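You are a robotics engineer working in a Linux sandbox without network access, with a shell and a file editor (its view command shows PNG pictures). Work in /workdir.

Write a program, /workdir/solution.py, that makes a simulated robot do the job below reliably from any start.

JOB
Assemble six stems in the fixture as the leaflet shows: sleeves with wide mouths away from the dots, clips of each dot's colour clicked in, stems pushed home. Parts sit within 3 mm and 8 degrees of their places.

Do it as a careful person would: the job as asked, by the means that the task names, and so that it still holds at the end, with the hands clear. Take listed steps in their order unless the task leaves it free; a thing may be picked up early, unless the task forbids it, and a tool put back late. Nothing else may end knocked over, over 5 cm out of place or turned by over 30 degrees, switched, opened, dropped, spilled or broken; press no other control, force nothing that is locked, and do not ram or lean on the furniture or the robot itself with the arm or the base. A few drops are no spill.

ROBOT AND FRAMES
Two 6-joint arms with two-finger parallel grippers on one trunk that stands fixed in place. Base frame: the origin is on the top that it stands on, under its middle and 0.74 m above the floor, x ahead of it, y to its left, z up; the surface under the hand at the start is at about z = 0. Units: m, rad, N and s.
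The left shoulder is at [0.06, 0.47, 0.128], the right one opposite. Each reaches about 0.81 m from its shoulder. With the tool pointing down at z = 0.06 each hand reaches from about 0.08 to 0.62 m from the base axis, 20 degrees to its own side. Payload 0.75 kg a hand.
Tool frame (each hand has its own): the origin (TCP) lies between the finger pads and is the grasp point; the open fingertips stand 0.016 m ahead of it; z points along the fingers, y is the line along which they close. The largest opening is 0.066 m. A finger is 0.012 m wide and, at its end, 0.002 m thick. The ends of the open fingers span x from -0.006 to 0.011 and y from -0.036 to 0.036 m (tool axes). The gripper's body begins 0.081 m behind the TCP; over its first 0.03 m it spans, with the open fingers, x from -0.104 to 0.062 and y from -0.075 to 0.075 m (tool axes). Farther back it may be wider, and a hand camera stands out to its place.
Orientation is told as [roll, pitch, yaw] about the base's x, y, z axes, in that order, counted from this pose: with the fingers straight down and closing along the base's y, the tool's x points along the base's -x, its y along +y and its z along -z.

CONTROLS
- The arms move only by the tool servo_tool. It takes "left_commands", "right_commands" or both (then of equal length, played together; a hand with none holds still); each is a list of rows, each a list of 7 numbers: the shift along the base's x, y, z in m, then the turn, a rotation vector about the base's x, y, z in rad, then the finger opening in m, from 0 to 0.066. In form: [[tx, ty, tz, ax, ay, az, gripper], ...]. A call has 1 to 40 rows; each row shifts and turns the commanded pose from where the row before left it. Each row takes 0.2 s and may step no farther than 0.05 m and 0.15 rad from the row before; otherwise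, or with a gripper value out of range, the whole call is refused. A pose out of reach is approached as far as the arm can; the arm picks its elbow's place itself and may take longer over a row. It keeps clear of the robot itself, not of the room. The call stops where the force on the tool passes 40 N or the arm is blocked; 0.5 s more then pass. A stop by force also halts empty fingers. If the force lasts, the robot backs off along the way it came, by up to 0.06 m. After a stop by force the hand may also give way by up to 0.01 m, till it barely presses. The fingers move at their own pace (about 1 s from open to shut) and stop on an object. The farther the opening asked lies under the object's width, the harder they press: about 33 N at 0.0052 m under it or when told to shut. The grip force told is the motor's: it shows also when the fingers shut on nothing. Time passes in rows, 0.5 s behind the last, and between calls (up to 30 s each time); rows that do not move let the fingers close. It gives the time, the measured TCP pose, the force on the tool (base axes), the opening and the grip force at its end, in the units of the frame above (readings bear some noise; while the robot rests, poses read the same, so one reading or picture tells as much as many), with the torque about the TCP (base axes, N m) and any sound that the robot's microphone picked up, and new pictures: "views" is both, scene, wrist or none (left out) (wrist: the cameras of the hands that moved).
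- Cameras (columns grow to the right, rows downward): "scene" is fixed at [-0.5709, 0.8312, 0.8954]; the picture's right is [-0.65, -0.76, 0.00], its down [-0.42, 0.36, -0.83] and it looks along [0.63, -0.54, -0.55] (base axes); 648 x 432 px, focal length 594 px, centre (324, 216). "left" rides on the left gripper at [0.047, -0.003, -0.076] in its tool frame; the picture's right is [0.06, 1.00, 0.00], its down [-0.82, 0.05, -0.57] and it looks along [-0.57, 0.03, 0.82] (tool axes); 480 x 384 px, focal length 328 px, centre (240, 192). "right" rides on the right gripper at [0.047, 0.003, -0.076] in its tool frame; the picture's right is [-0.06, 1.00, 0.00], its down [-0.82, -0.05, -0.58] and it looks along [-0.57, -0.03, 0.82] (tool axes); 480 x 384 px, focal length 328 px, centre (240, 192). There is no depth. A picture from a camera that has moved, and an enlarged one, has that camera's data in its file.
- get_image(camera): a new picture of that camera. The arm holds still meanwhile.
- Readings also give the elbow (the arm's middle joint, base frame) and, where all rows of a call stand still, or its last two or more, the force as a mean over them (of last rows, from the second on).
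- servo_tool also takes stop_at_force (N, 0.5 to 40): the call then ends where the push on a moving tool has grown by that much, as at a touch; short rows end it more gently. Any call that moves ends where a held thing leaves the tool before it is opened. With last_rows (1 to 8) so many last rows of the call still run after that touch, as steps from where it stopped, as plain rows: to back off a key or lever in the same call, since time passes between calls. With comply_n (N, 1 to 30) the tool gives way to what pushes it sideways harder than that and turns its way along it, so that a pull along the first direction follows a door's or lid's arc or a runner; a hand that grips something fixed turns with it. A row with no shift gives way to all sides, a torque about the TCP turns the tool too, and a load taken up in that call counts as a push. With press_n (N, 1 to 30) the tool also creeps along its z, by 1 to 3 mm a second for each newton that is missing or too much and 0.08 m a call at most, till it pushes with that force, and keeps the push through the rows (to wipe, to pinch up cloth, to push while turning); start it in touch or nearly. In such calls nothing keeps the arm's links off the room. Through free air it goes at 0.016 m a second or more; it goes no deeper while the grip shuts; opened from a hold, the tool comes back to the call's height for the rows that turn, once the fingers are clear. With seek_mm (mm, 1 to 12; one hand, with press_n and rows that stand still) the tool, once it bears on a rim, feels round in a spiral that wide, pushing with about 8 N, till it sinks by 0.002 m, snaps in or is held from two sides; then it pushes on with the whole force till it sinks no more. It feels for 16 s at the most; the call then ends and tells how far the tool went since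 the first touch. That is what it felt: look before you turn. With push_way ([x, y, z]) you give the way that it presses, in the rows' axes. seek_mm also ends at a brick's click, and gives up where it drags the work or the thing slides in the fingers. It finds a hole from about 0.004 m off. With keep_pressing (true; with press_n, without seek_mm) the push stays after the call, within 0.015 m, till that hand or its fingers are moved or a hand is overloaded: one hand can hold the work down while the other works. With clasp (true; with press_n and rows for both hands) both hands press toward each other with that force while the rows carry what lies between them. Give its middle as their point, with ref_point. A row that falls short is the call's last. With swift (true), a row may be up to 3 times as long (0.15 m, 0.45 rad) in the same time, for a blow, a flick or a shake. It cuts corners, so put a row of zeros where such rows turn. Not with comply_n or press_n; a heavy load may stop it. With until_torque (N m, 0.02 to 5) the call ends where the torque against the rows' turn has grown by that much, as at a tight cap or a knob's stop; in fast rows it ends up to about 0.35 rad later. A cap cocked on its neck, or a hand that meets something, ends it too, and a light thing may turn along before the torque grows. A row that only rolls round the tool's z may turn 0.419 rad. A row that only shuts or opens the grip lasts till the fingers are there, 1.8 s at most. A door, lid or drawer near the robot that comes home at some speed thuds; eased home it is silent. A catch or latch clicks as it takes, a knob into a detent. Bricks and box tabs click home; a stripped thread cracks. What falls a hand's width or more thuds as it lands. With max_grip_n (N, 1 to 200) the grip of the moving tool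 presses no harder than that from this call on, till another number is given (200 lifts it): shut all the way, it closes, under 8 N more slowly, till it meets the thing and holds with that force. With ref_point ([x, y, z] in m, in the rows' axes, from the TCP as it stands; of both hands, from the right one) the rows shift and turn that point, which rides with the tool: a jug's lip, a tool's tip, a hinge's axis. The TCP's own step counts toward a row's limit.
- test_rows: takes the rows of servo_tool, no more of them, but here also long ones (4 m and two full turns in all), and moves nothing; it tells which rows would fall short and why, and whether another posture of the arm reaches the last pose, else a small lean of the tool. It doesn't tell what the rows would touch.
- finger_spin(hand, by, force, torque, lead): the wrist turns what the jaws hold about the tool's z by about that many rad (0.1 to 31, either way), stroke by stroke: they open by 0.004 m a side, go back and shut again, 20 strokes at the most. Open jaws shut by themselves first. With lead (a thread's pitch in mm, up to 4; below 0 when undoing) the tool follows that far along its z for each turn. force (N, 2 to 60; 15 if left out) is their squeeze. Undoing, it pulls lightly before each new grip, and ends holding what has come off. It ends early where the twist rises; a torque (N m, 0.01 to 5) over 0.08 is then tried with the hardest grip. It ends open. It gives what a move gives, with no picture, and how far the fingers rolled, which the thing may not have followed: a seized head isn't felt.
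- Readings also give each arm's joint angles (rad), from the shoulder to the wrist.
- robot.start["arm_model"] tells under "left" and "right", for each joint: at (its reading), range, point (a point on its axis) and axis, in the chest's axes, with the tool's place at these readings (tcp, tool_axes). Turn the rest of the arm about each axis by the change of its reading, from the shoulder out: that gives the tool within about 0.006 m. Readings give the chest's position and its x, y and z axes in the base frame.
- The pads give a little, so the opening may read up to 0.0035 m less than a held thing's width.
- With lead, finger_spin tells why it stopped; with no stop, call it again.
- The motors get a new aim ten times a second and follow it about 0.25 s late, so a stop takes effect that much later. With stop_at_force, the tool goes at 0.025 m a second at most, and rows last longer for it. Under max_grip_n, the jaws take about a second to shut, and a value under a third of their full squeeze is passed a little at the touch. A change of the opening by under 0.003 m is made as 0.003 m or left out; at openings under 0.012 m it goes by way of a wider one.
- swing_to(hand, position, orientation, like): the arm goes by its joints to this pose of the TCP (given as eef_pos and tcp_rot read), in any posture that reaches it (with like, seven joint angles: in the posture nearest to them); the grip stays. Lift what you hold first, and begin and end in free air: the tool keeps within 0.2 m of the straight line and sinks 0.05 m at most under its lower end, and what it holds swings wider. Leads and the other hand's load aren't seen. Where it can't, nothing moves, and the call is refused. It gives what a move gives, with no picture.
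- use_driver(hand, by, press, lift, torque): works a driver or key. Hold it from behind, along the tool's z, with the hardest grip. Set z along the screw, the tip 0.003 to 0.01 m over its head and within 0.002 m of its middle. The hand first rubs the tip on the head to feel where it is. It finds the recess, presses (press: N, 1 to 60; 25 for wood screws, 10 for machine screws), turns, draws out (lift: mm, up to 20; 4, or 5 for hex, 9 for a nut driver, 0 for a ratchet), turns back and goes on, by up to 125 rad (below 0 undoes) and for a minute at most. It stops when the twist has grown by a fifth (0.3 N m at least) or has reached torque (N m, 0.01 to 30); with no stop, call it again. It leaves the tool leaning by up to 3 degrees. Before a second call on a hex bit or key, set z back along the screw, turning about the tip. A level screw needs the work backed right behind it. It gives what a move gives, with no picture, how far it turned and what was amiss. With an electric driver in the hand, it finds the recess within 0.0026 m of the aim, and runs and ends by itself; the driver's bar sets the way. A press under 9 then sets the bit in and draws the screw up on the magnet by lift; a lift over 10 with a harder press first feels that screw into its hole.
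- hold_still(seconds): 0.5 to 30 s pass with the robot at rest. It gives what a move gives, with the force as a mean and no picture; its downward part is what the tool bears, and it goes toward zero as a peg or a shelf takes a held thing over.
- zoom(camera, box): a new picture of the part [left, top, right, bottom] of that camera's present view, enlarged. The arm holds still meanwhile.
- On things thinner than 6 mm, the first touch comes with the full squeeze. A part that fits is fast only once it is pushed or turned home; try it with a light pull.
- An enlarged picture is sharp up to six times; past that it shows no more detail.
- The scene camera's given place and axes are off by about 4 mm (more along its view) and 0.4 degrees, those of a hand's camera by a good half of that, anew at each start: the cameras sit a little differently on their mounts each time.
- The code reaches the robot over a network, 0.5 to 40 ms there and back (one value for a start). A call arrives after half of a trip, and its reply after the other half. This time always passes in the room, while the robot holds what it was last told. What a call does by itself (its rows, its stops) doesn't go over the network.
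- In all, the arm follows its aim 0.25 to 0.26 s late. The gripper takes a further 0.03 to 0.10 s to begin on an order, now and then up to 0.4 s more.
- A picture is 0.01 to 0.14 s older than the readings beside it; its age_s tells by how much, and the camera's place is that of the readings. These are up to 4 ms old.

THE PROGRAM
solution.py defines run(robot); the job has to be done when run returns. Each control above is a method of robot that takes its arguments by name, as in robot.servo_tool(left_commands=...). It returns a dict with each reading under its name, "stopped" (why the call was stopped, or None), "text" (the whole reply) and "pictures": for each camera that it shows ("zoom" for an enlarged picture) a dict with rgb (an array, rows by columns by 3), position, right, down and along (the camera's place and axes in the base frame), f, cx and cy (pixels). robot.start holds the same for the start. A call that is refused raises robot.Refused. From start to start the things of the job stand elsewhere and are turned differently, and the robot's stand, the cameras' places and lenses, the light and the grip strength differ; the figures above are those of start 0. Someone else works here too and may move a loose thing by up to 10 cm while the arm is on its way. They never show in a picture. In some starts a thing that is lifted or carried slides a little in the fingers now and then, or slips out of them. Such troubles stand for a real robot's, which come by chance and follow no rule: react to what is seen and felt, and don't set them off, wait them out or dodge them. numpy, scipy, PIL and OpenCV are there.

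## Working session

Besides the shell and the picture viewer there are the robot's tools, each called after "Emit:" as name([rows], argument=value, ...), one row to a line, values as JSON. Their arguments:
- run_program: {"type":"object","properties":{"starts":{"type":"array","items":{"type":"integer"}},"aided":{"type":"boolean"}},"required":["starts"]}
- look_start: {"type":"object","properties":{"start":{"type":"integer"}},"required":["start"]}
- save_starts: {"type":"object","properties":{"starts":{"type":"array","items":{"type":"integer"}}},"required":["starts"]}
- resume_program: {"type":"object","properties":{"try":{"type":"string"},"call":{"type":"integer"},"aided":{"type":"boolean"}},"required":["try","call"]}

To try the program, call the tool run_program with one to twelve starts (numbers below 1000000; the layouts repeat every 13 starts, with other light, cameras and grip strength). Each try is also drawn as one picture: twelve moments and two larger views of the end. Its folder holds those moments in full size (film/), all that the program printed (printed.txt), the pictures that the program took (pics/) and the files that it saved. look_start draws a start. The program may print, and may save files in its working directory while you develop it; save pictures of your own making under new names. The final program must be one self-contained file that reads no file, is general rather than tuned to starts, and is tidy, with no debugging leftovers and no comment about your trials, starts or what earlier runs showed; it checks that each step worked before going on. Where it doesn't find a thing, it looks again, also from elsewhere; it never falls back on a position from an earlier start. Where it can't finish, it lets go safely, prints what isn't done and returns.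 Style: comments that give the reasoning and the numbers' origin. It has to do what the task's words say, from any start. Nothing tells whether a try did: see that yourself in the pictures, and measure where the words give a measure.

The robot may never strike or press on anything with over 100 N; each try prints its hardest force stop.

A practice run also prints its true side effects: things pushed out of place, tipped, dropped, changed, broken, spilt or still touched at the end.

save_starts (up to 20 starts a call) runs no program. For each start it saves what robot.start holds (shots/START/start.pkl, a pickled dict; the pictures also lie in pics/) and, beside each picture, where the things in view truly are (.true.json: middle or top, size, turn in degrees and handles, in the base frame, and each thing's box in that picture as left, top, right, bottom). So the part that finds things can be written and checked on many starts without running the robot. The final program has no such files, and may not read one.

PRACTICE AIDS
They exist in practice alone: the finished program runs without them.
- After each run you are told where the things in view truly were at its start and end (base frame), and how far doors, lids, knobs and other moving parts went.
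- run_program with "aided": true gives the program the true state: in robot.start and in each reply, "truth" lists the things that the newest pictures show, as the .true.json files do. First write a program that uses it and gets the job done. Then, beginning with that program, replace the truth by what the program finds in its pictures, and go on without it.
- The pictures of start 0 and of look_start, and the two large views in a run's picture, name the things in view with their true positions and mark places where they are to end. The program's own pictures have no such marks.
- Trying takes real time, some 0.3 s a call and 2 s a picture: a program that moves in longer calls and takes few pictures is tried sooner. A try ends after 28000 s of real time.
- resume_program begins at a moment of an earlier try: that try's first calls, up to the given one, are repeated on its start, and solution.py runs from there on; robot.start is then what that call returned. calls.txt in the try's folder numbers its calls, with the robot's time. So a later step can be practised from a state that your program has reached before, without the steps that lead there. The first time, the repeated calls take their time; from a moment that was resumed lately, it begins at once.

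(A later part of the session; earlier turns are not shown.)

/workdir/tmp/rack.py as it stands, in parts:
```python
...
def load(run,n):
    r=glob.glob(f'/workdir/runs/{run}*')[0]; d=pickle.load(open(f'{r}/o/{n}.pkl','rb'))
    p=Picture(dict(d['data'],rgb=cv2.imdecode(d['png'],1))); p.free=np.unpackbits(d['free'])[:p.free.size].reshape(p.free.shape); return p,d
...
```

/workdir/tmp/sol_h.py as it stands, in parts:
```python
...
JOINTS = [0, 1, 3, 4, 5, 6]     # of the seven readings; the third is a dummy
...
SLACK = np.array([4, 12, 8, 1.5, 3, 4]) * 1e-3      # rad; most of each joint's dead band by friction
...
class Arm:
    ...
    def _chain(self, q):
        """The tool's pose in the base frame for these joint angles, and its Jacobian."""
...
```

```bash
cd /workdir; cat dev/p4_arm.py
```

```text
# ----------------------------------------------------------------------------- the arms
# The hand's frame has the tool's axes, with its origin between the fingertips.

FINGERTIPS = shift(3.8, 0, 16)
MOUNTS = {      # the cameras in the hand's frame, from the robot's description
    "left": shift(43.2, -2.76, -91.5) @ turn(*np.array([-28.1, -26.43, 83.63]) * DEG),
    "right": shift(43.2, 2.76, -91.5) @ turn(*np.array([-26.86, -28.55, 90.23]) * DEG)}
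JOINTS = [0, 1, 3, 4, 5, 6]     # of the seven readings; the third is a dummy
GIRTH = np.array([94, 50, 44, 38, 32, 26])      # radii round the forearm, from the elbow's housing on
SWING = (-1.13, 1.33)           # rad; beyond these test_rows says that the arm would meet the body

GAINS = np.array([80, 230, 230, 50, 50, 26]) * 1e3   # N mm / rad; the joints' stiffness
SLACK = np.array([4, 12, 8, 1.5, 3, 4]) * 1e-3      # rad; most of each joint's dead band by friction

# The readings are off by several degrees and millimetres. A Kalman filter learns why from
# every picture of a known thing. Its parts, with their standard deviations beforehand:
OFFSETS, SAG, WRIST, STAND, LOCAL = slice(0, 6), slice(6, 8), slice(8, 14), slice(14, 20), slice(20, 26)
DOUBT = np.r_[np.array([1.5, 1, 1, 2.5, 2.5, 2.5]) * DEG,    # each joint's zero
              np.array([1.0, 1.0]) * DEG,                    # shoulder and elbow at full stretch
              spread(2, 2, 2, 1, 1, 1),                      # the hand on its wrist
              spread(1, 1, 2, 0.1, 0.1, 0.1),                # the arm's base in the world
              spread(0.6, 0.6, 0.8, 0.15, 0.15, 0.15)]       # the rest, which varies with posture

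ENOUGH = 0.45       # a thing that is there scores 0.55 or more, a chance fit under 0.4

Sighting = namedtuple("Sighting", "pose in_camera score whole merit state doubt")


class Mishap(Exception):
    """A step did not go as planned; it may be tried again."""


def hand_pose(x=0.0, y=0.0, z=0.0, yaw=0.0, pitch=0.0, roll=0.0):
    """Fingers down, the camera looking along `yaw`; a positive pitch tips its view down."""
    return shift(x, y, z) @ turn(z=yaw) @ turn(y=pitch) @ turn(x=roll) @ pose(DOWN)


def split(step, pace):
    """A twist as rows of at most `pace` mm; none if it is next to nothing."""
    count = int(np.ceil(max(norm(step[:3]) / pace, norm(step[3:]) / 0.1) - 1e-3))
    return [step / max(count, 1)] * count


class Arm:
    def __init__(self, robot, side):
        self.robot, self.side = robot, side
        model, chest = robot.start["arm_model"][side], np.array(robot.start["chest position"])
        self.axes = np.array([np.array(model["axis"][j]) / norm(model["axis"][j]) for j in JOINTS])
        self.pivots = (np.array(model["point"])[JOINTS] + chest) * 1000
        self.limits = np.vstack([np.add(SWING, (-0.03, 0.03)), np.array(model["range"])[JOINTS[1:]]])
        self.home_q = np.array(model["at"])[JOINTS]
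        self.home = axes_pose(model["tool_axes"], (np.array(model["tcp"]) + chest) * 1000)
        self.wrist = apply(inv(self.home @ FINGERTIPS), self.pivots[4])     # in the hand's frame
        self.mount = MOUNTS[side]
        self.lens = None                    # any whole picture of this camera
        self.base = np.eye(4)               # the robot's base frame in the world
        self.state, self.doubt = np.zeros(26), np.diag(DOUBT ** 2)
        self.opening = 66.0                 # as last ordered
        self.q = self.home_q
        self.lead = np.zeros(6)             # how far each joint's aim is ahead of the joint
        self.load = None                    # the part between the fingers,
        self.held = self.grasp = None       # its pose in the hand's frame, how it was taken,
        self.troubles = 0                   # and the mishaps since
        self.sounds = ""
        self.balked = False                 # whether the last move was cut short by the robot's body
        self.bad_poses = []                 # of the hand, where something went wrong
        self._note(robot.start)

    # ---- where the hand is

    def _note(self, reply):
        side = self.side
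        q = np.array(reply[side + "_joint angles"])[JOINTS]
        # What the model can't explain fades over about half a radian of joint travel.
        keep = np.ones(26)
        keep[LOCAL] = np.exp(-norm(q - self.q) / 0.6)
        self.state = self.state * keep
        self.doubt = self.doubt * np.outer(keep, keep) + np.diag((1 - keep ** 2) * DOUBT ** 2)
        self.q = q
        R = Rotation.from_euler("xyz", reply[side + "_tcp_rot"]).as_matrix() @ DOWN
        # The pose is read more finely than the joints, so the difference is carried along.
        self.finer = gap(self._chain(q)[0], pose(R, np.array(reply[side + "_eef_pos"]) * 1000))
        self.width = reply[side + "_gripper_width"] * 1000
        self.force = self.base[:3, :3] @ reply[side + "_force"]

    def _chain(self, q):
        """The tool's pose in the base frame for these joint angles, and its Jacobian."""
        R, p, axes, pivots = np.eye(3), np.zeros(3), [], []
        for axis, pivot, angle in zip(self.axes, self.pivots, q - self.home_q):
            axes.append(R @ axis)
            pivots.append(R @ pivot + p)
            R = R @ cv2.Rodrigues(axis * angle)[0]
            p = pivots[-1] - R @ pivot
        tool = pose(R, p) @ self.home
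        return tool, np.vstack([np.cross(axes, tool[:3, 3] - pivots).T, np.transpose(axes)])

    def _true(self, q, state):
        """The hand's pose in the world when the joints read q."""
        bent = q + state[OFFSETS]
        bent[1:3] -= state[SAG] * self._chain(q)[1][2, 1:3] / 600      # by the weight's lever
        tool = nudge(self._chain(bent)[0], self.finer)
        return nudge(untwist(state[STAND]) @ self.base @ tool @ FINGERTIPS @ untwist(state[WRIST]), state[LOCAL])

    @property
    def hand(self):
        return self._true(self.q, self.state)

    @property
    def camera(self):
        return self.hand @ self.mount

    def forearm(self, q):
        """Points along it in the world, from the elbow (60 mm ahead of the shoulder and 300 mm
        above it when that joint reads 0) to the wrist."""
        swing = pose(None, self.pivots[1]) @ turn(z=q[0] * self.axes[0, 2])
        elbow = apply(swing @ turn(y=q[1]), (60, 0, 300))
        wrist = apply(self._chain(q)[0] @ FINGERTIPS, self.wrist)
        return apply(self.base, np.linspace(elbow, wrist, len(GIRTH)))

    def cramped(self, q):
        """Whether the controls would stop short of this posture. They keep the roots of the
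        fingers about 105 mm from the front of the arm's own turret."""
        turret = apply(shift(*self.pivots[0, :2]) @ turn(z=q[0] * self.axes[0, 2]), (39, 0, 76))
        roots = apply(self._chain(q)[0] @ FINGERTIPS, [(-4, -39, -75), (-4, 39, -75)])
        return np.linalg.norm(roots - turret, axis=1).min() < 108

    def anchor(self, base, loose):
        """Move the world's origin: the robot's base frame lies at this pose in it, this surely."""
        self.base = base
        self.doubt[STAND, STAND] += np.diag(loose ** 2)

    def joints_for(self, hand, q=None):
        """The joint readings that put the hand at this pose, or None. The search starts at q,
        or else with the elbow up and the wrist's last joint in mid range."""
        if q is None:
            here = apply(inv(self.base) @ hand, self.wrist) - self.pivots[1]
            q = np.array([np.arctan2(here[1], here[0]) * self.axes[0, 2], 0.3, 1.5, 0, 1.35, 0])
            if not SWING[0] - 0.15 < q[0] < SWING[1] + 0.15:
                return None
            q[5] = twist(inv(self._true(q, self.state)) @ hand)[5] * np.sign(self.axes[5] @ self.home[:3, 2])
        for _ in range(25):
            error = gap(inv(self.base) @ self._true(q, self.state) @ inv(FINGERTIPS), inv(self.base) @ hand @ inv(FINGERTIPS))
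            if norm(error[:3]) < 0.03 and norm(error[3:]) < 2e-4:
                q = np.r_[q[:5], np.angle(np.exp(1j * q[5]))]
                return q if (q > self.limits[:, 0]).all() and (q < self.limits[:, 1]).all() else None
            step = np.linalg.solve(self._chain(q + self.state[OFFSETS])[1], error)
            q = q + step / max(1, np.abs(step).max() / 0.4)
            if q[2] < 0.1:      # the elbow is straight: out of reach
                return None
        return None

    # ---- looking

    def picture(self, point=None):
        """The camera's whole view, or enlarged about a point as if that were 100 mm away."""
        if point is None:
            picture = Picture(self.robot.get_image(camera=self.side)["pictures"][self.side])
        else:
            point = apply(inv(self.camera), point)
            half = self.lens.size / 2 / np.clip(point[2] / 100, 1.1, 5)
            middle = np.clip(self.lens.project(point), half, self.lens.size - half)
            box = [int(round(edge)) for edge in (*(middle - half), *(middle + half))]
            picture = Picture(self.robot.zoom(camera=self.side, box=box)["pictures"]["zoom"])
        for polygon in finger_shadows(self.width):
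            picture.cover(apply(inv(self.mount), polygon))
        return picture

    def find_mount(self):
        """The camera sits a little differently each time; the open fingers show how."""
        picture = self.lens = Picture(self.robot.get_image(camera=self.side)["pictures"][self.side])
        match = Match(picture, finger_shape(self.width), inv(MOUNTS[self.side]),
                      np.diag(spread(2.5, 2, 3, 0.3, 0.3, 0.3) ** 2))
        if match.score > 0.6:
            self.mount = inv(match.pose)
        return match.score > 0.6

    def sight(self, picture, shape, guess, loose, blockers=(), rest=np.eye(4)):
        """Match a thing near the guess (a pose in the world; `loose` is its spread), from
        which it stands off by `rest`. The difference is shared between the thing and the
        filter, by how unsure each is."""
        def seen(x):
            return inv(self._true(self.q, self.state + x[:26]) @ self.mount) @ guess @ untwist(x[26:]) @ rest
        expected = seen(np.zeros(32))
        slopes = np.array([twist(inv(expected) @ seen(d)) for d in np.eye(32) * 1e-4]).T / 1e-4
        doubt = block_diag(self.doubt, np.diag(loose ** 2))
        joint = slopes @ doubt @ slopes.T + np.diag(spread(0.1, 0.1, 0.1, 0.03, 0.03, 0.03) ** 2)
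        view = inv(self.camera)
        match = Match(picture, shape, expected, joint, [(s, view @ T) for s, T in blockers])
        gain, x = doubt @ slopes.T @ np.linalg.inv(joint), np.zeros(32)
        for _ in range(3):
            x = gain @ (twist(inv(seen(x)) @ match.pose) + slopes @ x)
        shrink = match.information @ np.linalg.inv(np.eye(6) + joint @ match.information)
        return Sighting(guess @ untwist(x[26:]) @ rest, match.pose, match.score * (match.seen >= 25), match.whole,
                        max(match.merit, 0), self.state + x[:26], (doubt - doubt @ slopes.T @ shrink @ slopes @ doubt)[:26, :26])

    def believe(self, sighting):
        """The thing's pose in the world, or None. If it is there, the filter learns from it."""
        if sighting.score < ENOUGH:
            return None
        self.state, self.doubt = sighting.state, sighting.doubt
        self.base, self.state[STAND] = untwist(self.state[STAND]) @ self.base, 0
        return sighting.pose

    def locate(self, picture, shape, guesses, loose, blockers=()):
        return self.believe(max((self.sight(picture, shape, guess, loose, blockers) for guess in guesses), key=lambda s: s.merit))

    def locate_held(self, picture, shape, guess, loose, slides):
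        """The same for a thing between the fingers; poses are in the hand's frame. It pivots about
        the pads. It is taken to have slid down or tipped `slides` times as far if that fits clearly better."""
        lever = np.eye(6)
        lever[:3, 3:] = np.cross(inv(guess)[:3, 3] * (1, 0, 0), np.eye(3)).T
        matches = {s: Match(picture, shape, inv(self.mount) @ guess, lever @ np.diag((loose * (1, 1, s, 1, s, 1)) ** 2) @ lever.T)
                   for s in {1, slides}}
        match = matches[slides if matches[slides].merit > 1.1 * matches[1].merit else 1]
        return self.mount @ match.pose if match.score >= ENOUGH - 0.05 and match.seen >= 20 else None

    def follow_tip(self, picture):
        """A stem may have tipped in the fingers, which shows at its far end alone. So raise its
        model about the pads until the top of the tip leaves the stem's colour, which at this
        grazing angle pales to that of wood."""
        pads = shift(inv(self.held)[0, 3])
        for pitch in np.arange(15, -20, -0.2) * DEG:
            held = self.held @ pads @ turn(y=pitch) @ inv(pads)
            top = apply(inv(self.mount) @ held, [(106.5, y, 4.3) for y in (-2, 0, 2)])
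            if picture.share("orange", top) + picture.share("wood", top) == 0:
                return held
        return self.held

    def aimed(self, hand, point):
        """This pose slid sideways until the point shows just short of the fingertips, in the
        part of the picture that the fingers leave free (5 to 25 degrees off the hand's z)."""
        eye, ray = apply(hand, self.mount[:3, 3]), hand[:3, :3] @ (-np.tan(17 * DEG), 0, 1)
        return shift(*(point - eye - ray * (point[2] - eye[2]) / ray[2])) @ hand

    # ---- moving

    def along(self, start, goal):
        """Hand poses and joints about every 40 mm or 0.25 rad of the way that `go` takes."""
        q0, q1 = self.joints_for(start), self.joints_for(goal)
        if q0 is None or q1 is None:
            yield goal, None
            return
        count, q = int(max(norm(gap(start, goal)[:3]) / 40, np.abs(q1 - q0).max() / 0.25)) + 1, q0
        for t in np.arange(1, count + 1) / count:
            hand = pose(self._true(q0 + t * (q1 - q0), self.state)[:3, :3], start[:3, 3] + t * gap(start, goal)[:3])
            q = self.joints_for(hand, q)
            yield hand, q

    def _steps(self, q0, q1, pace):
        """A straight line for the tool, turned as the joints would turn it, so that the
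        wrist goes round the way that it can. `pace` is in mm a row."""
        first, last = self._chain(q0)[0], self._chain(q1)[0]
        count = int(max(norm(last[:3, 3] - first[:3, 3]) / pace, np.abs(q1 - q0).max() / 0.2)) + 1
        while True:
            path = [pose(self._chain(q0 + t * (q1 - q0))[0][:3, :3], first[:3, 3] + t * (last[:3, 3] - first[:3, 3]))
                    for t in np.linspace(0, 1, count + 1)]
            steps = np.array([gap(a, b) for a, b in zip(path, path[1:])])
            if np.linalg.norm(steps[:, 3:], axis=1).max() < 0.14:       # the controls allow 0.15
                return steps
            count += 1 + count // 10

    def _send(self, steps, **options):
        """Play these steps. What the joints don't follow of them is kept in mind as lead."""
        rows = [[*map(float, step[:3] / 1000), *map(float, step[3:]), self.opening / 1000] for step in steps]
        self.lead = self.lead + np.linalg.solve(self._chain(self.q)[1], sum(steps, np.zeros(6)))
        for i in range(0, len(rows), 40):
            before = self.q
            reply = self.robot.servo_tool(**{self.side + "_commands": rows[i:i + 40]}, views="none", **options)
            self._note(reply)
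            self.sounds += str(reply.get("heard") or "")
            self.lead -= self.q - before
            self.balked = "out of reach" in reply["text"]
            if self.balked:
                self.lead = np.clip(self.lead, -SLACK, SLACK)
            if reply["stopped"]:
                self.lead = np.zeros(6)
                self.check_grip()
                raise Mishap(f"the {self.side} arm was stopped")

    def go(self, hand, pace=45.0, touching=False):
        """Move by the difference between where the hand is and this pose. A joint that turns
        back first gets its dead band on top, or the hand would swerve by several mm. In free
        air, what is then still missing is put down to gravity; in touch it is strain, which
        the next move takes off again."""
        before = self.q
        q = self.joints_for(hand, before if norm(gap(self.hand, hand)[3:]) < 0.5 else None)
        if q is None:
            raise Mishap(f"the {self.side} arm can't reach")
        steps = self._steps(before, q, pace)
        first, last = self._chain(before)[1], self._chain(q)[1]
        going, ending = (np.linalg.solve(J, step) * len(steps) for J, step in ((first, steps[0]), (last, steps[-1])))
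        early = np.where(np.abs(going) > 0.002, np.sign(going) * SLACK, np.clip(self.lead, -SLACK, SLACK))
        late = np.where(np.abs(ending) > 0.02, np.sign(ending) * SLACK, early)
        # The arm trails its rows and a picture may be 0.14 s old, so still rows let it come to rest.
        still = np.zeros((1 + (pace > 20), 6))
        self._send([*split(first @ (early - self.lead), 25), *steps, *split(last @ (late - early), 25), *still])
        self.lead = q + late - self.q
        if self.balked or not (touching or self.resting):
            self.lead = np.where(np.abs(self.q - before) > 0.005, late, np.clip(self.lead, -SLACK, SLACK))
        if norm(gap(self.hand, hand)[:3]) > (5 if self.balked and pace < 20 else 30):
            raise Mishap(f"the {self.side} arm did not get there")

    def relax(self):
        """Take off all strain, lest the hand spring aside when the fingers open."""
        self._send(split(self._chain(self.q)[1] @ -self.lead, 25))

    def sink(self, hand, pace=4.0, touching=False):
        """A short, nearly vertical move. The wrist takes out the level error by tilting the hand
        a fraction of a degree, so that the big joints with their wide dead bands need not turn back."""
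        now, upright = apply(self.hand, self.wrist), apply(hand, self.wrist)
        tilt = np.cross(upright - hand[:3, 3], (now - upright) * (1, 1, 0)) / norm(self.wrist) ** 2
        self.go(nudge(hand, np.r_[0, 0, 0, tilt * min(1, 1.2 * DEG / (norm(tilt) + 1e-9))]), pace, touching)

    def settle(self, hand, within, tries=4):
        """Soft joints with friction stop a millimetre or so off, so go again until the hand is
        close enough. `within` holds the tolerances across the table and in height. False if
        it comes to rest on something instead."""
        for _ in range(tries):
            error = gap(self.hand, hand)
            if self.resting or (norm(error[:2]) < within[0] and abs(error[2]) < within[1]):
                break
            # A height that is good enough is left alone.
            self.sink(shift(z=-error[2] * (abs(error[2]) < within[1])) @ hand, 8)
        free = not self.resting
        if not free:
            self.relax()
        return free

    def feel(self, way, distance, step=3.0):
        """Advance in steps until the hand touches, and take the last push back. Friction alone
        makes for up to 3 mm of lag or 4 N, but only a touch makes for both, once a first step
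        has taken up the joints' dead bands."""
        self.go(shift(*way * 2) @ self.hand, 8)
        start, force, ordered = self.hand[:3, 3], self.force, 0.0
        while ordered < distance:
            self._send([np.r_[self.base[:3, :3].T @ way * step, 0, 0, 0]])
            ordered += step
            lag = ordered - (self.hand[:3, 3] - start) @ way
            if lag + (force - self.force) @ way / 2 > 5:
                return self._send([np.r_[self.base[:3, :3].T @ way * -lag, 0, 0, 0]])

    def lean(self, force):
        """Push with this much more force, until the next `go`. The arm is five times softer
        sideways than outwards, so each joint is wound up by its own share of the load."""
        J = self._chain(self.q)[1]
        force = self.base[:3, :3].T @ force
        lever = (self._chain(self.q)[0] @ FINGERTIPS)[:3, 3] - self._chain(self.q)[0][:3, 3]
        self._send(split(J @ (J.T @ np.r_[force, np.cross(lever, force)] / GAINS), 8))

    def grip(self, opening, squeeze=200):
        """Open or shut. A row that only changes the grip lasts until the fingers are there."""
        self.opening = float(opening)
        self._send(np.zeros((1, 6)), max_grip_n=squeeze)

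    def take(self, part, held, grasp):
        self.load, self.held, self.grasp, self.troubles = part, held, grasp, 0

    @property
    def holding(self):
        return self.width > 4       # half of the thinnest part

    @property
    def resting(self):
        return self.force[2] > 8    # in free air, friction reads as 6 N upwards at most

    def check_grip(self):
        if self.load and not self.holding:
            raise Mishap(f"the {self.load.kind.name} has slipped out")
```

```bash
cd /workdir; for r in 034_start1 045_start133 060_start222; do echo == $r; grep -A3 "clip has slipped" runs/$r/log.txt | grep TRUTH | head -1 | grep -oE "\('(red|gre|blu)cli[^)]*\)" | tr '\n' ' '; echo; grep -B3 "clip has slipped" runs/$r/log.txt | cut -c1-170 | head -4; done; cat runs/045_start133/printed.txt | uniq -c | cut -c1-150 | tail -8; cat runs/056_start219/printed.txt | cut -c1-150
```

```text
== 034_start1
('redcli', [242, -184, 20], -92.0, 0) ('blucli', [239, -259, 20], -92.0, 0) ('grecli', [236, -335, 20], -92.0, 0) ('blucli', [293, -1, 55], -90.0, 0) 
[429 596s]   l 3 [ 2.4 -3.6 33.9] g0  -> [343.    9.5  87.5] F [-0.3, -0.7, -3.7] w9.9 
[429 596s]   go (-23.7,-2.4,77.8|-1.0,9.2,87.5) off [-0.5 -0.5 -2.7]
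[430 598s]   l 2 [ 2.8  4.  14.9] g0  -> [342.2  10.7 102.9] F [-1.8, 3.1, -0.5] w0.0 {'stopped': 'stopped in row 2 (left hand): the held thing left the tool; the command
[430 598s] MISHAP the green clip has slipped out
== 045_start133
('redcli', [246, -2, 55], -89.0, 0) ('blucli', [293, -2, 55], -89.0, 0) ('grecli', [437, -1, 55], -92.0, 0) ('blucli', [389, -1, 55], -90.0, 0) ('grecli', [341, -1, 55], -90.0, 0) 
[523 810s]   r 3 [ 2.7  6.4 24.7] g0  -> [ 127.  -235.6   54.1] F [0.0, -0.2, -4.3] w10.7 
[523 810s]   go (-240.9,-239.0,33.7|-10.2,-0.2,-68.3) off [0.7 2.6 2. ]
[524 812s]   r 4 [10.3  2.5 54.5] g0  -> [ 135.  -232.5  110. ] F [-0.4, -0.5, -0.7] w0.0 {'stopped': 'stopped in row 4 (right hand): the held thing left the tool; the co
[524 812s] MISHAP the red clip has slipped out
== 060_start222
('blucli', [239, -260, 20], -92.0, 0) ('grecli', [235, -336, 20], -92.0, 0) ('blucli', [239, -298, 20], -91.0, 0) ('grecli', [234, -373, 20], -92.0, 0) 
[392 653s]   go (-128.2,-299.5,18.7|-0.3,-8.2,-92.4) off [1.  0.5 2. ]
[393 654s]   r 1 [0. 0. 0.] g0 {'max_grip_n': 8} -> [ 239.2 -300.1   40.6] F [0.9, 0.6, -0.1] w10.7 
[394 656s]   r 4 [ 0.5  0.4 17.8] g0  -> [ 240.7 -300.1   57.2] F [1.7, -0.2, 1.1] w0.0 {'stopped': 'stopped in row 4 (right hand): the held thing left the tool; the comm
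[394 656s] MISHAP the blue clip has slipped out
      1 Bay 6: the red clip has slipped out.
     11 Bay 6: no red clip is to be found.
      1 Giving up: bay 6 can't be finished.
      1 Not done: the stem in bay 2, the stem in bay 3, the stem in bay 4, the stem in bay 5, the clip in bay 6, the stem in bay 6.
Bay 1: the right arm did not get there.
Bay 1: the right arm did not get there.
Bay 1: the clip has not clicked in.
Bay 1: the fingers did not close on the red clip.
Bay 2: the sleeve does not sit in its cradle.
Bay 3: the sleeve has slipped out.
Bay 2: the clip has not clicked in.
Bay 6: the red clip has slipped out.
All six stems are assembled.
```

```bash
cd /workdir; cat dev/p2_vision.py
```

```text
# ----------------------------------------------------------------------------- pictures

FAINT = 0.03        # a slope of 3 % per pixel is half believed to be an edge: thrice the grain

# Colours as log(red / green), log(blue / green). They lie at least 0.28 apart, and a
# camera's cast shifts them by less than 0.1.
PALETTE = {"grey": (0, -0.03), "table": (-0.2, -0.22), "wood": (0.24, -0.36), "orange": (0.6, -0.66),
           "red": (0.75, -0.1), "green": (-0.52, -0.44), "blue": (-0.33, 0.42)}


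class Picture:
    """A hand camera's picture. Points given to it are in the camera's own frame."""

    def __init__(self, data):
        self.rgb = np.asarray(data["rgb"])
        self.f = data["f"]
        self.centre = np.array([data["cx"], data["cy"]]) - 0.5
        self.size = np.array(self.rgb.shape[1::-1])
        # In logarithms a contrast does not depend on how bright the light is; the offset
        # keeps the grain of dark parts from counting as contrast.
        self.log = cv2.GaussianBlur(np.log(self.rgb.astype(np.float32) + 20), (0, 0), 0.7)
        self.free = np.ones(self.rgb.shape[:2], np.uint8)
        self._maps = self._colours = None

    def project(self, points):
        return points[..., :2] / np.maximum(points[..., 2:], 1) * self.f + self.centre

    def cover(self, polygon):
        """Leave out what lies behind this polygon, and 3 px of blur round it."""
        corners = np.round(self.project(polygon)).astype(np.int32)
        cv2.fillPoly(self.free, [corners], 0)
        cv2.polylines(self.free, [corners], True, 0, 6)

    def shows(self, pixels):
        i = np.clip(np.round(pixels).astype(int), 0, self.size - 1)
        return (i > 2).all(-1) & (i < self.size - 3).all(-1) & (self.free[i[..., 1], i[..., 0]] > 0)

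    def colours(self):
        """For each pixel, the index of the nearest colour of the palette."""
        if self._colours is None:
            log = np.log(cv2.GaussianBlur(self.rgb.astype(np.float32), (0, 0), 1.0) + 10)
            tint = log[..., [0, 2]] - log[..., 1:2]
            self._colours = ((tint[:, :, None] - np.float32(list(PALETTE.values()))) ** 2).sum(3).argmin(2)
        return self._colours

    def share(self, colour, points):
        """What share of these points shows this colour; 0 if hardly any is in view."""
        pixels = self.project(points)
        u, v = np.round(pixels[self.shows(pixels)]).astype(int).T
        return float(np.mean(self.colours()[v, u] == list(PALETTE).index(colour))) if len(u) > len(points) / 4 else 0.0

    def overlap(self, colour, pixels):
        """Intersection over union of these pixels' hull and this colour's patch round it."""
        hull = cv2.convexHull(np.float32(pixels))[:, 0]
        middle = (hull.min(0) + hull.max(0)) / 2
        inner, outer = (cv2.fillPoly(np.zeros_like(self.free), [np.int32(np.round(middle + scale * (hull - middle)))], 1) & self.free
                        for scale in (1, 2))
        patch = outer & (self.colours() == list(PALETTE).index(colour))
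        return (inner & patch).sum() / ((inner | patch).sum() + 1)

    def patches(self, camera, colour, length, width, height):
        """Poses in the world, best first, where a level rectangle of this size has this
        colour and its surroundings have not. Which end is which is left open."""
        like = self.colours() == list(PALETTE).index(colour)
        layers = np.dstack([like * self.free, self.free]).astype(np.float32)
        distance = (height - camera[2, 3]) / camera[2, 2]
        cell = max(distance / 200, min(width / 6, 5))
        count = int(2.2 * distance / cell)
        lens = np.array([[self.f, 0, self.centre[0]], [0, self.f, self.centre[1]], [0, 0, 1]])
        margin = min(0.45 * width + 2, 10)
        boxes = [(int((length + m) / cell) | 1, int((width + m) / cell) | 1) for m in (0, 2 * margin, 4 * margin)]
        found = []
        for yaw in np.linspace(0, np.pi, int(np.clip(2.5 * length / width, 16, 72)), endpoint=False):
            plane = shift(*apply(camera, (0, 0, distance))) @ turn(z=yaw) @ shift(-count * cell / 2, -count * cell / 2)
            warp = lens @ (inv(camera) @ plane)[:3, [0, 1, 3]] * [cell, cell, 1]
            flat = cv2.warpPerspective(layers, warp, (count, count), flags=cv2.WARP_INVERSE_MAP | cv2.INTER_LINEAR)
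            inner, middle, outer = (cv2.boxFilter(flat, -1, box, normalize=False, borderType=cv2.BORDER_CONSTANT)
                                    for box in boxes)
            ring, in_view = outer - middle, inner[..., 1] / np.prod(boxes[0])
            score = (inner[..., 0] / (inner[..., 1] + 1e-3) - ring[..., 0] / (ring[..., 1] + 1e-3)) * np.sqrt(np.abs(in_view))
            score = cv2.GaussianBlur(score * (in_view > 0.5), (0, 0), 0.6)
            for v, u in np.argwhere((score > 0.45) & (score >= cv2.dilate(score, np.ones(boxes[0][::-1])))):
                found.append((score[v, u], plane @ shift(u * cell, v * cell)))
        kept = []
        for _, T in sorted(found, key=lambda item: -item[0]):
            if not any((np.abs(apply(inv(other), T[:3, 3])[:2]) < (0.6 * length, width + 4)).all() for other in kept):
                kept.append(T)
        return kept

    def edge_maps(self):
        """For eight directions, how surely each pixel lies on an edge with that normal."""
        if self._maps is None:
            gx, gy = cv2.Sobel(self.log, -1, 1, 0) / 8, cv2.Sobel(self.log, -1, 0, 1) / 8
            xx, xy, yy = (gx * gx).mean(2), (gx * gy).mean(2), (gy * gy).mean(2)
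            self._maps = []
            for a in np.arange(8) * np.pi / 4:
                swing = (xx - yy) / 2 * np.float32(np.cos(a)) + xy * np.float32(np.sin(a))
                across, along = (np.sqrt(np.maximum((xx + yy) / 2 + s * swing, 0)) for s in (1, -1))
                excess = np.maximum(across - along, 0) ** 2
                self._maps.append(excess / (excess + np.float32(FAINT ** 2)) * self.free)
        return self._maps

    def nearest_edges(self, pixels, normals, sigma):
        """How far along each normal the likeliest edge lies, and how likely it is."""
        reach = np.ceil(2.5 * sigma) + 1
        steps = np.arange(-reach - 1, reach + 1.01, 0.5)
        line = pixels[:, None] + normals[:, None] * steps[:, None]
        beside = normals[:, None, ::-1] * [-1, 1]
        profile = sum(cv2.remap(self.log, (line + s * beside).astype(np.float32), None, cv2.INTER_LINEAR,
                                borderMode=cv2.BORDER_REPLICATE) for s in (-1.5, 0, 1.5)) / 3
        slope = np.sqrt((((profile[:, 4:] - profile[:, :-4]) / 2) ** 2).mean(2))
        before, here, after = slope[:, :-2], slope[:, 1:-1], slope[:, 2:]
        offsets = steps[3:-3] + 0.25 * (before - after) / np.minimum(before - 2 * here + after, -1e-9)
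        peaks = (here >= before) & (here > after) & (here > FAINT / 3) & self.shows(line[:, 3:-3])
        likely = peaks * here ** 2 / (here ** 2 + FAINT ** 2) * np.exp(-0.5 * (offsets / sigma).clip(-9, 9) ** 2)
        best = np.arange(len(pixels)), likely.argmax(1)
        return np.where(likely[best] > 0, offsets[best], 0), likely[best]


class Match:
    """Fits a shape's edges to a picture, starting from a guess of its pose in the camera.

    The guess comes with a covariance along the shape's own axes. Blockers are other things
    (shape, pose in the camera) that may hide parts of it. Afterwards `pose` is the result,
    `information` what the picture alone tells about it, `score` the share of the edges in
    view that are there, `seen` their number and `whole` their share of all that face the camera."""

    def __init__(self, picture, shape, guess, covariance, blockers=()):
        self.picture, self.shape, self.blockers = picture, shape, blockers
        self.guess, self.covariance = guess, covariance
        self.pose, self.information = guess, np.zeros((6, 6))
        self.score, self.seen, self.whole, self.merit = 0.0, 0, 0.0, -np.inf
        for start, sigma in self._starts():
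            self._refine(start, sigma)

    def _unblocked(self, points):
        keep = points[:, 2] > 20
        for shape, place in self.blockers:
            keep &= ~shape.hides(apply(inv(place), points), inv(place)[:3, 3], 0.7)
        return keep

    def _view(self, T):
        """The edge points in sight: pixels, normals, and the pixels' derivatives by a twist."""
        edges = self.shape.edges(inv(T)[:3, 3])
        edges = edges[self._unblocked(apply(T, edges[:, :3]))]
        points = apply(T, edges[:, :3])
        pixels = self.picture.project(points)
        lens = np.concatenate([np.tile(np.eye(2), (len(points), 1, 1)), -points[:, :2, None] / points[:, 2:, None]], 2)
        by_shift = lens @ T[:3, :3] * (self.picture.f / points[:, 2, None, None])
        tangents = (by_shift @ edges[:, 3:, None])[..., 0]
        normals = tangents[:, ::-1] * [1, -1] / (np.linalg.norm(tangents, axis=1, keepdims=True) + 1e-9)
        return pixels, normals, np.concatenate([by_shift, np.cross(edges[:, None, :3], by_shift)], 2)

    def _starts(self):
        """Where the guess is looser than an edge search can span, try a grid of poses within
        2.5 sigma, each at every shift in the picture, and start from the best few."""
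        pixels, normals, slopes = self._view(self.guess)
        inside = self.picture.shows(pixels)
        if inside.sum() < 10:
            return []
        root = np.linalg.cholesky(self.covariance)
        slopes = slopes[inside] @ root
        across = (normals[inside, None] @ slopes)[:, 0]
        if norm(across) / np.sqrt(len(across)) < 1.2:
            return [(self.guess, 2.0)]
        shifting = slopes.mean(0)
        others = np.linalg.svd(shifting)[2][2:].T
        _, sizes, modes = np.linalg.svd(across @ others / np.sqrt(len(across)), full_matrices=False)
        pitch = 2.0
        while np.prod(2 * np.floor(2.5 * sizes / pitch) + 1) > 130:
            pitch *= 1.1
        axes = [np.arange(-np.floor(2.5 * s / pitch), np.floor(2.5 * s / pitch) + 1) * pitch / max(s, 1e-9) for s in sizes]
        grid = np.stack(np.meshgrid(*axes), -1).reshape(-1, 4)
        grid = grid[np.linalg.norm(grid, axis=1) < 3] @ modes @ others.T
        reach = int(min(3 * np.linalg.norm(shifting, axis=1).max() + 2, 60))
        maps = [np.pad(cv2.GaussianBlur(m, (0, 0), 0.5 * pitch), 2 * reach) for m in self.picture.edge_maps()]
        moves = np.stack(np.meshgrid(*[np.arange(-reach, reach + 1)] * 2), -1) @ np.linalg.pinv(shifting).T
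        found = []
        for deviation in grid:
            pixels, normals, _ = self._view(self.guess @ untwist(root @ deviation))
            kinds = np.round(np.arctan2(normals[:, 1], normals[:, 0]) * 8 / np.pi).astype(int) % 8
            close = ((pixels > -reach) & (pixels < self.picture.size + reach - 1)).all(1)
            stride = close.sum() // 250 + 1
            votes = np.zeros(moves.shape[:2], np.float32)
            for (u, v), kind in zip(np.round(pixels[close][::stride]).astype(int) + reach, kinds[close][::stride]):
                votes += maps[kind][v:v + 2 * reach + 1, u:u + 2 * reach + 1]
            votes *= stride * np.exp(-0.01 * ((moves + deviation) ** 2).sum(2))
            best = np.unravel_index(votes.argmax(), votes.shape)
            found.append((votes[best], deviation + moves[best]))
        found.sort(key=lambda item: -item[0])
        return [(self.guess @ untwist(root @ deviation), 1.2 * pitch) for _, deviation in found[:4]]

    def _refine(self, T, first_sigma):
        """Gauss-Newton steps on the edges' offsets, with an ever narrower search."""
        # A seventh unknown is how many pixels fatter shade and blur make the thing look,
        # lest that be taken for its being nearer.
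        stiffness, fat = block_diag(np.linalg.inv(self.covariance), 1 / 0.5 ** 2), 0.0
        for sigma in np.r_[np.geomspace(first_sigma, 1.0, 6), 1.0, 1.0]:
            outline, normals, slopes = self._view(T)
            inside = self.picture.shows(outline)
            if inside.sum() < 10:
                return
            pixels, normals = outline[inside], normals[inside]
            outward = np.sign(((pixels - pixels.mean(0)) * normals).sum(1))
            offsets, likely = self.picture.nearest_edges(pixels + fat * outward[:, None] * normals, normals, sigma)
            rows = np.c_[(normals[:, None] @ slopes[inside])[:, 0], outward]
            deviation, step = np.r_[twist(inv(self.guess) @ T), fat], np.zeros(7)
            # Neighbouring points err alike, so together they count as 40 at most, of 0.4 px each.
            trust = likely * min(1, 40 / len(rows)) / 0.4 ** 2
            for _ in range(3):
                weights = trust / (1 + ((offsets - rows @ step) / (0.7 * sigma)) ** 2)
                normal = rows.T * weights @ rows
                step = np.linalg.solve(normal + stiffness, rows.T @ (weights * offsets) - stiffness @ deviation)
            T, fat = T @ untwist(step[:6]), fat + step[6]
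        information = normal[:6, :6] - np.outer(normal[6, :6], normal[6, :6]) / (normal[6, 6] + stiffness[6, 6])
        # A long thing may be fitted to a shadow, but then the table shows through it.
        core = apply(T, self.shape.core)
        score, weight = likely.mean() * (1 - self.picture.share("table", core[self._unblocked(core)])), len(likely)
        # A clip's edges are much the same from all sides, so its colour has to decide.
        # Glare may wash out half of it, though.
        if self.shape.faces:
            share, shading = self._likeness(T)
            score *= min(1, 2 * share)
            weight = self.picture.overlap(self.shape.colour, outline) ** 3 * (max(share, 0.5) * shading) ** 2
        merit = weight * score ** 2 * np.exp(-0.005 * deviation @ stiffness @ deviation)
        if merit > self.merit:
            self.pose, self.information, self.merit = T, information, merit
            self.score, self.seen, self.whole = score, len(likely), inside.mean()

    def _likeness(self, T):
        """From 0 to 1, how well the colour of the faces in sight fits, and how well their shades."""
        eye, samples, misfits = inv(T)[:3, 3], [], []
        for normal, face in self.shape.faces:
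            points = apply(T, face[:, :3])
            pixels = self.picture.project(points)
            keep = self.picture.shows(pixels) & self._unblocked(points)
            if normal @ eye > 0.45 * norm(eye) and keep.sum() > 3:
                u, v = np.round(pixels[keep]).astype(int).T
                misfit = self.picture.log[v, u].mean(1) - face[keep, 3]
                samples += list(points[keep])
                misfits += list(misfit - misfit.mean())
        if not samples:
            return 0.0, 0.0
        # Shadows and gloss alone make a misfit of about 0.15.
        return self.picture.share(self.shape.colour, np.array(samples)), 1 / (1 + (max(np.std(misfits) - 0.15, 0) / 0.2) ** 2)
```

```bash
cd /workdir; for f in runs/060_*/printed.txt runs/056_*/printed.txt; do grep -v "^All six" $f | uniq | sed 's/Bay [0-9]: //' ; done | sed -E 's/(red|green|blue) clip/clip/' | cut -c1-70 | sort | uniq -c | sort -nr; grep -nE "STEP|MISHAP|TRUE" runs/060_start222/log.txt | cut -c1-200 | grep -B3 -A3 "not home"
```

```text
      7 the sleeve does not sit in its cradle.
      7 the fingers did not close on the clip.
      7 the clip has not clicked in.
      5 the stem is stuck.
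      4 the clip has slipped out.
      3 the sleeve has slipped out.
      3 the right arm did not get there.
      2 the sleeve is caught on the posts.
      1 the stem is not home.
      1 the stem has slipped out.
      1 the sleeve has turned in the fingers.
      1 the fingers don't get down beside the clip.
      1 no sleeve is to be found.
      1 no clip is to be found.
      1 Not done: the last check in bay 1, the stem in bay 2, the last check i
      1 Not done: the clip in bay 2, the stem in bay 2, the clip in bay 3, the
      1 Giving up: bay 6 can't be finished.
      1 Giving up: bay 5 can't be finished.
2230:[651 1007s]   TRUE [('stem', [294, -31, 40], -90.0, 0), ('sleeve', [294, 1, 43], -90.0, 0), ('clip', [294, -2, 55], -90.0, 0)]
2234:[651 1007s] STEP stem 2 real 1120s
2339:[698 1069s]   TRUE [('sleeve', [341, 1, 43], -90.0, 0), ('stem', [340, -26, 40], -91.0, 45), ('clip', [341, -2, 55], -90.0, 0)]
2342:[698 1069s] MISHAP the stem is not home
2370:[710 1085s]   TRUE [('sleeve', [341, 1, 43], -90.0, 0), ('stem', [340, -26, 40], -91.0, 45), ('clip', [341, -2, 55], -90.0, 0)]
2373:[710 1085s] MISHAP the stem is not home
2401:[722 1101s]   TRUE [('sleeve', [341, 1, 43], -90.0, 0), ('stem', [340, -26, 40], -91.0, 45), ('clip', [341, -2, 55], -90.0, 0)]
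2404:[722 1101s] MISHAP the stem is not home
2432:[734 1116s]   TRUE [('sleeve', [341, 1, 43], -90.0, 0), ('stem', [340, -31, 40], -90.0, 45), ('clip', [341, -2, 55], -90.0, 0)]
2486:[759 1161s]   TRUE [('sleeve', [341, 1, 43], -90.0, 0), ('stem', [341, -31, 40], -90.0, 0), ('clip', [341, -2, 55], -90.0, 0)]
2490:[759 1161s] STEP stem 3 real 1227s
```

```bash
cd /workdir; grep -H -E "MISHAP" runs/060_*/log.txt | grep -v "no green" | sed 's#runs/060_start##;s#/log.txt##' | cut -c1-100
```

```text
221:[216 350s] MISHAP the sleeve has slipped out
221:[267 428s] MISHAP the sleeve does not sit in its cradle
221:[320 513s] MISHAP the sleeve does not sit in its cradle
221:[434 696s] MISHAP the fingers did not close on the blue clip
221:[623 960s] MISHAP the fingers did not close on the red clip
221:[654 998s] MISHAP the clip has not clicked in
222:[284 484s] MISHAP the sleeve does not sit in its cradle
222:[394 656s] MISHAP the blue clip has slipped out
222:[558 870s] MISHAP the clip has not clicked in
222:[570 896s] MISHAP the fingers did not close on the red clip
222:[698 1069s] MISHAP the stem is not home
222:[710 1085s] MISHAP the stem is not home
222:[722 1101s] MISHAP the stem is not home
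223:[313 541s] MISHAP the sleeve does not sit in its cradle
223:[581 901s] MISHAP the stem is stuck
224:[549 857s] MISHAP the clip has not clicked in
224:[563 877s] MISHAP the fingers did not close on the green clip
224:[578 906s] MISHAP the fingers did not close on the green clip
224:[788 1182s] MISHAP the stem is stuck
225:[392 625s] MISHAP the clip has not clicked in
225:[539 807s] MISHAP the clip has not clicked in
226:[107 229s] MISHAP the fingers don't get down beside the red clip
227:[789 1172s] MISHAP the stem is stuck
228:[315 500s] MISHAP the sleeve is caught on the posts
228:[319 504s] MISHAP the sleeve has turned in the fingers
228:[355 553s] MISHAP the sleeve does not sit in its cradle
229:[349 600s] MISHAP the fingers did not close on the blue clip
229:[388 666s] MISHAP the blue clip has slipped out
229:[442 776s] MISHAP the right arm did not get there
229:[462 815s] MISHAP the green clip has slipped out
229:[782 1353s] MISHAP bay 5 can't be finished
```

```bash
cd /workdir; cat tmp/r.sh; for a in "221 260 268" "221 313 321" "222 277 285" "223 306 314"; do set -- $a; echo "== $1"; tmp/r.sh 060_start$1 $2 $3 175 | grep -E "go |lean|TRUE|located|held|MISHAP" | cut -c1-175; done
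```

```text
#!/bin/bash
# usage: r.sh run from to -> moves between those calls
awk -F'[][]' -v a=$2 -v b=$3 '{split($2,x," "); if (x[1]>=a && x[1]<=b) print}' $(ls -d /workdir/runs/$1* | head -1)/log.txt | grep -v "match\|located (0.0\|TRUTH\|known" | cut -c1-${4:-150}
== 221
[260 421s]   go (23.5,3.9,43.3|-0.4,10.3,-90.1) off [ 0.9 -1.8  1. ]
[261 422s]   lean [-0.  2. -4.] (24.2,2.0,40.9|-0.5,10.1,-90.3)
[262 423s]   lean [-0.  2. -4.] (24.2,2.1,40.8|-0.5,10.1,-90.4)
[265 426s]   go (24.9,-2.6,69.8|-0.3,10.4,-90.4) off [ 0.3  1.1 -1.1]
[266 428s]   go (21.7,8.9,90.0|-0.4,10.1,-90.1) off [ 1.  -0.5 -0.2]
[267 428s]   located (25.1,0.2,43.2|6.6,0.1,-90.1) score 0.68 hand (22.5,8.1,88.9|-0.1,10.1,-90.1)
[267 428s] MISHAP the sleeve does not sit in its cradle
== 221
[313 506s]   lean [-0.  2. -4.] (72.1,2.3,40.5|-1.2,15.0,-90.3)
[314 507s]   lean [-0.  2. -4.] (70.7,2.9,38.3|-1.3,14.8,-90.3)
[315 508s]   lean [-0.  2. -4.] (70.8,2.9,38.2|-1.5,14.7,-90.3)
[318 511s]   go (69.7,-5.9,67.1|-1.8,14.5,-90.3) off [-1.1 -0.8 -5. ]
[319 513s]   go (69.9,-13.4,90.0|-2.6,13.6,-90.1) off [1.  2.2 6.7]
[320 513s]   located (73.8,-0.1,43.7|12.4,0.4,-90.3) score 0.68 hand (71.1,-11.5,95.5|-2.1,14.2,-90.1)
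[320 513s] MISHAP the sleeve does not sit in its cradle
== 222
[277 477s]   go (71.5,7.4,42.2|0.4,24.1,-89.5) off [ 1.8 -1.4  0.8]
[278 478s]   lean [-0.  2. -4.] (71.4,6.4,38.4|0.2,23.8,-89.6)
[279 479s]   lean [-0.  2. -4.] (71.2,6.6,37.3|0.1,23.6,-89.5)
[282 482s]   go (71.6,-5.0,64.8|0.2,23.8,-89.5) off [ 2.4 -1.9 -4.2]
[283 484s]   go (69.0,-4.3,90.0|-0.3,23.4,-89.7) off [-0.1  0.6  1.1]
[284 484s]   located (69.8,0.4,44.1|37.9,-0.4,-90.0) score 0.68 hand (69.0,-3.7,91.2|-0.3,23.5,-89.7)
[284 484s] MISHAP the sleeve does not sit in its cradle
== 223
[306 534s]   go (119.5,5.0,42.6|-0.1,17.3,-89.8) off [ 1.2 -2.2  1.1]
[307 535s]   lean [-0.  2. -4.] (121.1,2.5,38.9|-0.3,17.1,-90.1)
[308 536s]   lean [-0.  2. -4.] (121.0,2.5,38.7|-0.3,16.9,-90.1)
[311 539s]   go (121.6,-5.6,67.5|-0.1,17.1,-90.1) off [-2.8 -1.2 -7.6]
[312 541s]   go (120.9,6.5,90.0|-0.8,16.2,-90.3) off [ 3.9 -0.1  4.4]
[313 541s]   located (121.1,0.2,42.8|7.9,-0.2,-90.2) score 0.73 hand (125.1,6.8,94.1|-0.6,16.7,-90.8)
[313 541s] MISHAP the sleeve does not sit in its cradle
```

```bash
cd /workdir; for a in "221 427 435" "221 617 624" "229 342 350" ; do set -- $a; echo "== $1"; tmp/r.sh 060_start$1 $2 $3 165 | grep -E "go |CHOSE|g0|located|MISHAP" | cut -c1-165; grep -A1 "^\[$(($3-1)) .*MISHAP" runs/060_start$1/log.txt | grep -oE "\('(red|gre|blu)cli[^)]*\)" | tr '\n' ' '; echo; done
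```

```text
== 221
[427 688s]   go (-115.8,-280.7,34.0|0.0,0.0,87.5) off [ 0.5  0.  -0.3]
[428 688s]   go (-115.8,-280.7,27.0|0.0,0.0,87.5) off [ 0.2 -1.3 -0.5]
[429 690s]   go (-115.8,-280.7,18.0|0.0,0.0,87.5) off [0.9 1.8 1.6]
[430 691s]   go (-115.8,-280.7,18.0|0.2,0.1,87.5) off [-2.3 -0.2 -0.9]
[431 692s]   go (-115.8,-280.7,17.1|-0.1,0.5,87.5) off [-0.2  0.9 -0.7]
[432 693s]   go (-115.8,-280.7,18.0|-0.3,0.5,87.5) off [0.3 0.8 3.8]
[433 695s]   r 1 [0. 0. 0.] g0 {'max_grip_n': 8} -> [ 252.5 -270.6   39.4] F [0.4, 0.6, -1.2] w0.0 
[434 696s] MISHAP the fingers did not close on the blue clip
('redcli', [245, -2, 55], -91.0, 0) ('blucli', [251, -240, 20], -93.0, 0) ('grecli', [247, -316, 20], -93.0, 0) ('blucli', [228, -275, 14], -55.0, 90) 
== 221
[617 953s]   go (-112.2,-206.5,28.3|-0.2,29.9,-94.8) off [2.5 2.  2.2]
[618 954s]   go (-111.8,-202.0,20.5|0.0,30.0,-94.8) off [-2.4 -0.9 -3.3]
[619 955s]   go (-111.8,-202.0,20.5|0.1,29.9,-94.8) off [2.2 1.7 2.7]
[620 956s]   go (-111.8,-202.0,20.5|0.0,29.8,-94.8) off [-4.8 -1.7 -3.2]
[621 958s]   go (-111.8,-202.0,20.5|0.3,30.0,-94.8) off [2.4 2.  4.1]
[622 959s]   r 1 [0. 0. 0.] g0 {'max_grip_n': 8} -> [ 251.4 -207.6   35.7] F [2.6, 1.3, -3.2] w0.0 
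[623 960s] MISHAP the fingers did not close on the red clip
('redcli', [245, -2, 55], -91.0, 0) ('blucli', [292, -1, 55], -90.0, 0) ('grecli', [340, -2, 55], -90.0, 0) ('blucli', [389, -1, 55], -91.0, 0) 
== 229
[342 591s]   go (-103.3,-312.0,34.5|0.0,8.0,93.7) off [-0.2 -0.1 -0.3]
[343 592s]   go (-103.2,-313.0,27.6|0.0,8.0,93.7) off [ 0.3 -0.3  0.1]
[344 594s]   go (-103.1,-314.2,18.7|0.0,8.0,93.7) off [ 0.1 -0.1 -1.2]
[345 595s]   go (-103.1,-314.2,18.7|-0.1,7.8,93.7) off [-0.6 -1.7  1.7]
[346 596s]   go (-103.1,-314.2,18.7|-0.3,7.5,93.7) off [ 0.1 -0.5 -2.3]
[347 597s]   go (-103.1,-314.2,18.7|-0.0,7.8,93.7) off [2.1 3.8 3.8]
[348 599s]   r 1 [0. 0. 0.] g0 {'max_grip_n': 8} -> [ 215.5 -302.1   41.3] F [-1.4, -0.2, -0.8] w0.0 
[349 600s] MISHAP the fingers did not close on the blue clip
('redcli', [195, -2, 55], -88.0, 0) ('blucli', [210, -274, 20], -87.0, 0) ('grecli', [214, -350, 20], -87.0, 0) ('blucli', [225, -309, 14], -85.0, 90) 
```

```bash
cd /workdir; cat tmp/off.py | head -40; cat > tmp/dead.py <<'E'
import sys,pickle,glob,numpy as np
sys.path.insert(0,'/workdir/tmp')
import importlib.util
src=''.join(open(f'/workdir/dev/{n}.py').read() for n in ('p1_geom','p2_vision','p3_shapes','p4_arm'))
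exec(src)
class R: pass
out=[]
for d in sorted(glob.glob('/workdir/runs/060_*')+glob.glob('/workdir/runs/054_*')):
    r=R(); r.start=pickle.load(open(d+'/start.pkl','rb')); arms={s:Arm(r,s) for s in('left','right')}
    f=open(d+'/raw.pkl','rb'); prev={s:(np.array(r.start[s+'_joint angles'])[JOINTS],np.zeros(6),0) for s in arms}
    while True:
        try: n,k,rep=pickle.load(f)
        except EOFError: break
        s='left' if 'left_commands' in k else 'right'; a=arms[s]; rows=np.array(k[s+'_commands'])
        q=np.array(rep[s+'_joint angles'])[JOINTS]; q0,last,f0=prev[s]
        step=np.r_[rows[:,:3].sum(0)*1000,rows[:,3:6].sum(0)]
        T,J=a._chain((q0+q)/2); cmd=np.linalg.solve(J,step); act=q-q0
        fz=rep[s+'_force'][2]
        if np.abs(act).max()<0.05 and fz<7 and f0<7 and not rep['stopped']:
            for j in range(6):
                if abs(act[j])>0.0025 and last[j]*act[j]<0:
                    out.append((int(d[-3:]),s=='left',j,np.hypot(*(T[:2,3]-a.pivots[0,:2])),(cmd[j]-act[j])*np.sign(act[j])/2,np.sign(act[j]),T[2,3],abs(act[j])))
        last=np.where(np.abs(act)>0.0025,np.sign(act),last)
        last=np.where(np.abs(act).max()>0.12,0,last)
        prev[s]=(q,last,fz)
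o=np.array(out); np.save('/workdir/tmp/dead.npy',o)
for j in range(6):
    m=o[(o[:,2]==j)&(o[:,1]==0)]
    print('joint',j,'SLACK',SLACK[j]*1e3,len(m),[ (lo,int(((m[:,3]>lo)&(m[:,3]<lo+80)).sum()),*(np.percentile(m[(m[:,3]>lo)&(m[:,3]<lo+80),4],[15,50,85])*1e3).round(1).tolist()) for lo in range(180,600,80) if ((m[:,3]>lo)&(m[:,3]<lo+80)).sum()>3])
E
python3 tmp/dead.py
```

```text
import sys,pickle,os; os.chdir('/workdir/tmp'); sys.path.insert(0,'/workdir/tmp')
from sol_h import *
class Fake:
    class Refused(Exception): pass
def job_at(run,ck):
    import glob; r=glob.glob(f'/workdir/runs/{run}*')[0]; f=Fake(); f.start=pickle.load(open(r+'/start.pkl','rb')); return load_job(f,f'{r}/ck/{ck}.pkl')
Fake.test_rows=lambda s,**k: dict(text='every row is in reach')
joint 0 SLACK 4.0 152 [(180, 31, -1.8, 2.5, 4.4), (260, 32, -2.0, 3.0, 4.2), (340, 10, -1.6, 2.8, 3.8), (420, 5, 2.6, 4.2, 6.1), (500, 42, -1.4, 3.2, 5.0), (580, 31, 1.4, 4.0, 5.2)]
joint 1 SLACK 12.0 397 [(180, 39, 5.2, 7.7, 10.7), (260, 52, 6.5, 8.1, 10.6), (340, 54, 8.3, 9.9, 12.2), (420, 53, 6.9, 11.7, 14.3), (500, 118, -0.9, 12.0, 14.9), (580, 67, 1.8, 11.5, 15.9)]
joint 2 SLACK 8.0 649 [(180, 16, 4.5, 6.0, 7.0), (260, 41, 2.2, 5.0, 6.7), (340, 49, 3.5, 6.3, 8.6), (420, 74, 1.1, 4.9, 7.4), (500, 281, -1.1, 4.2, 7.6), (580, 186, -2.0, 3.7, 8.4)]
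joint 3 SLACK 1.5 746 [(180, 80, -2.5, -0.4, 1.5), (260, 127, -2.5, -0.9, 2.3), (340, 81, -2.4, -0.3, 1.5), (420, 83, -2.9, -0.7, 1.6), (500, 225, -2.0, -0.3, 1.6), (580, 148, -2.2, -0.4, 1.8)]
joint 4 SLACK 3.0 1030 [(180, 41, -1.8, 0.8, 3.4), (260, 87, -2.5, 0.2, 3.1), (340, 89, -2.0, 1.1, 3.3), (420, 121, -3.0, -0.3, 2.9), (500, 443, -3.8, -1.0, 2.6), (580, 243, -4.5, -1.3, 2.6)]
joint 5 SLACK 4.0 756 [(180, 107, -2.5, 1.6, 4.1), (260, 159, -2.5, 1.6, 4.7), (340, 87, -1.5, 2.5, 5.2), (420, 77, -1.7, 2.1, 4.8), (500, 193, -1.5, 2.4, 5.3), (580, 116, -0.4, 3.0, 5.0)]
```

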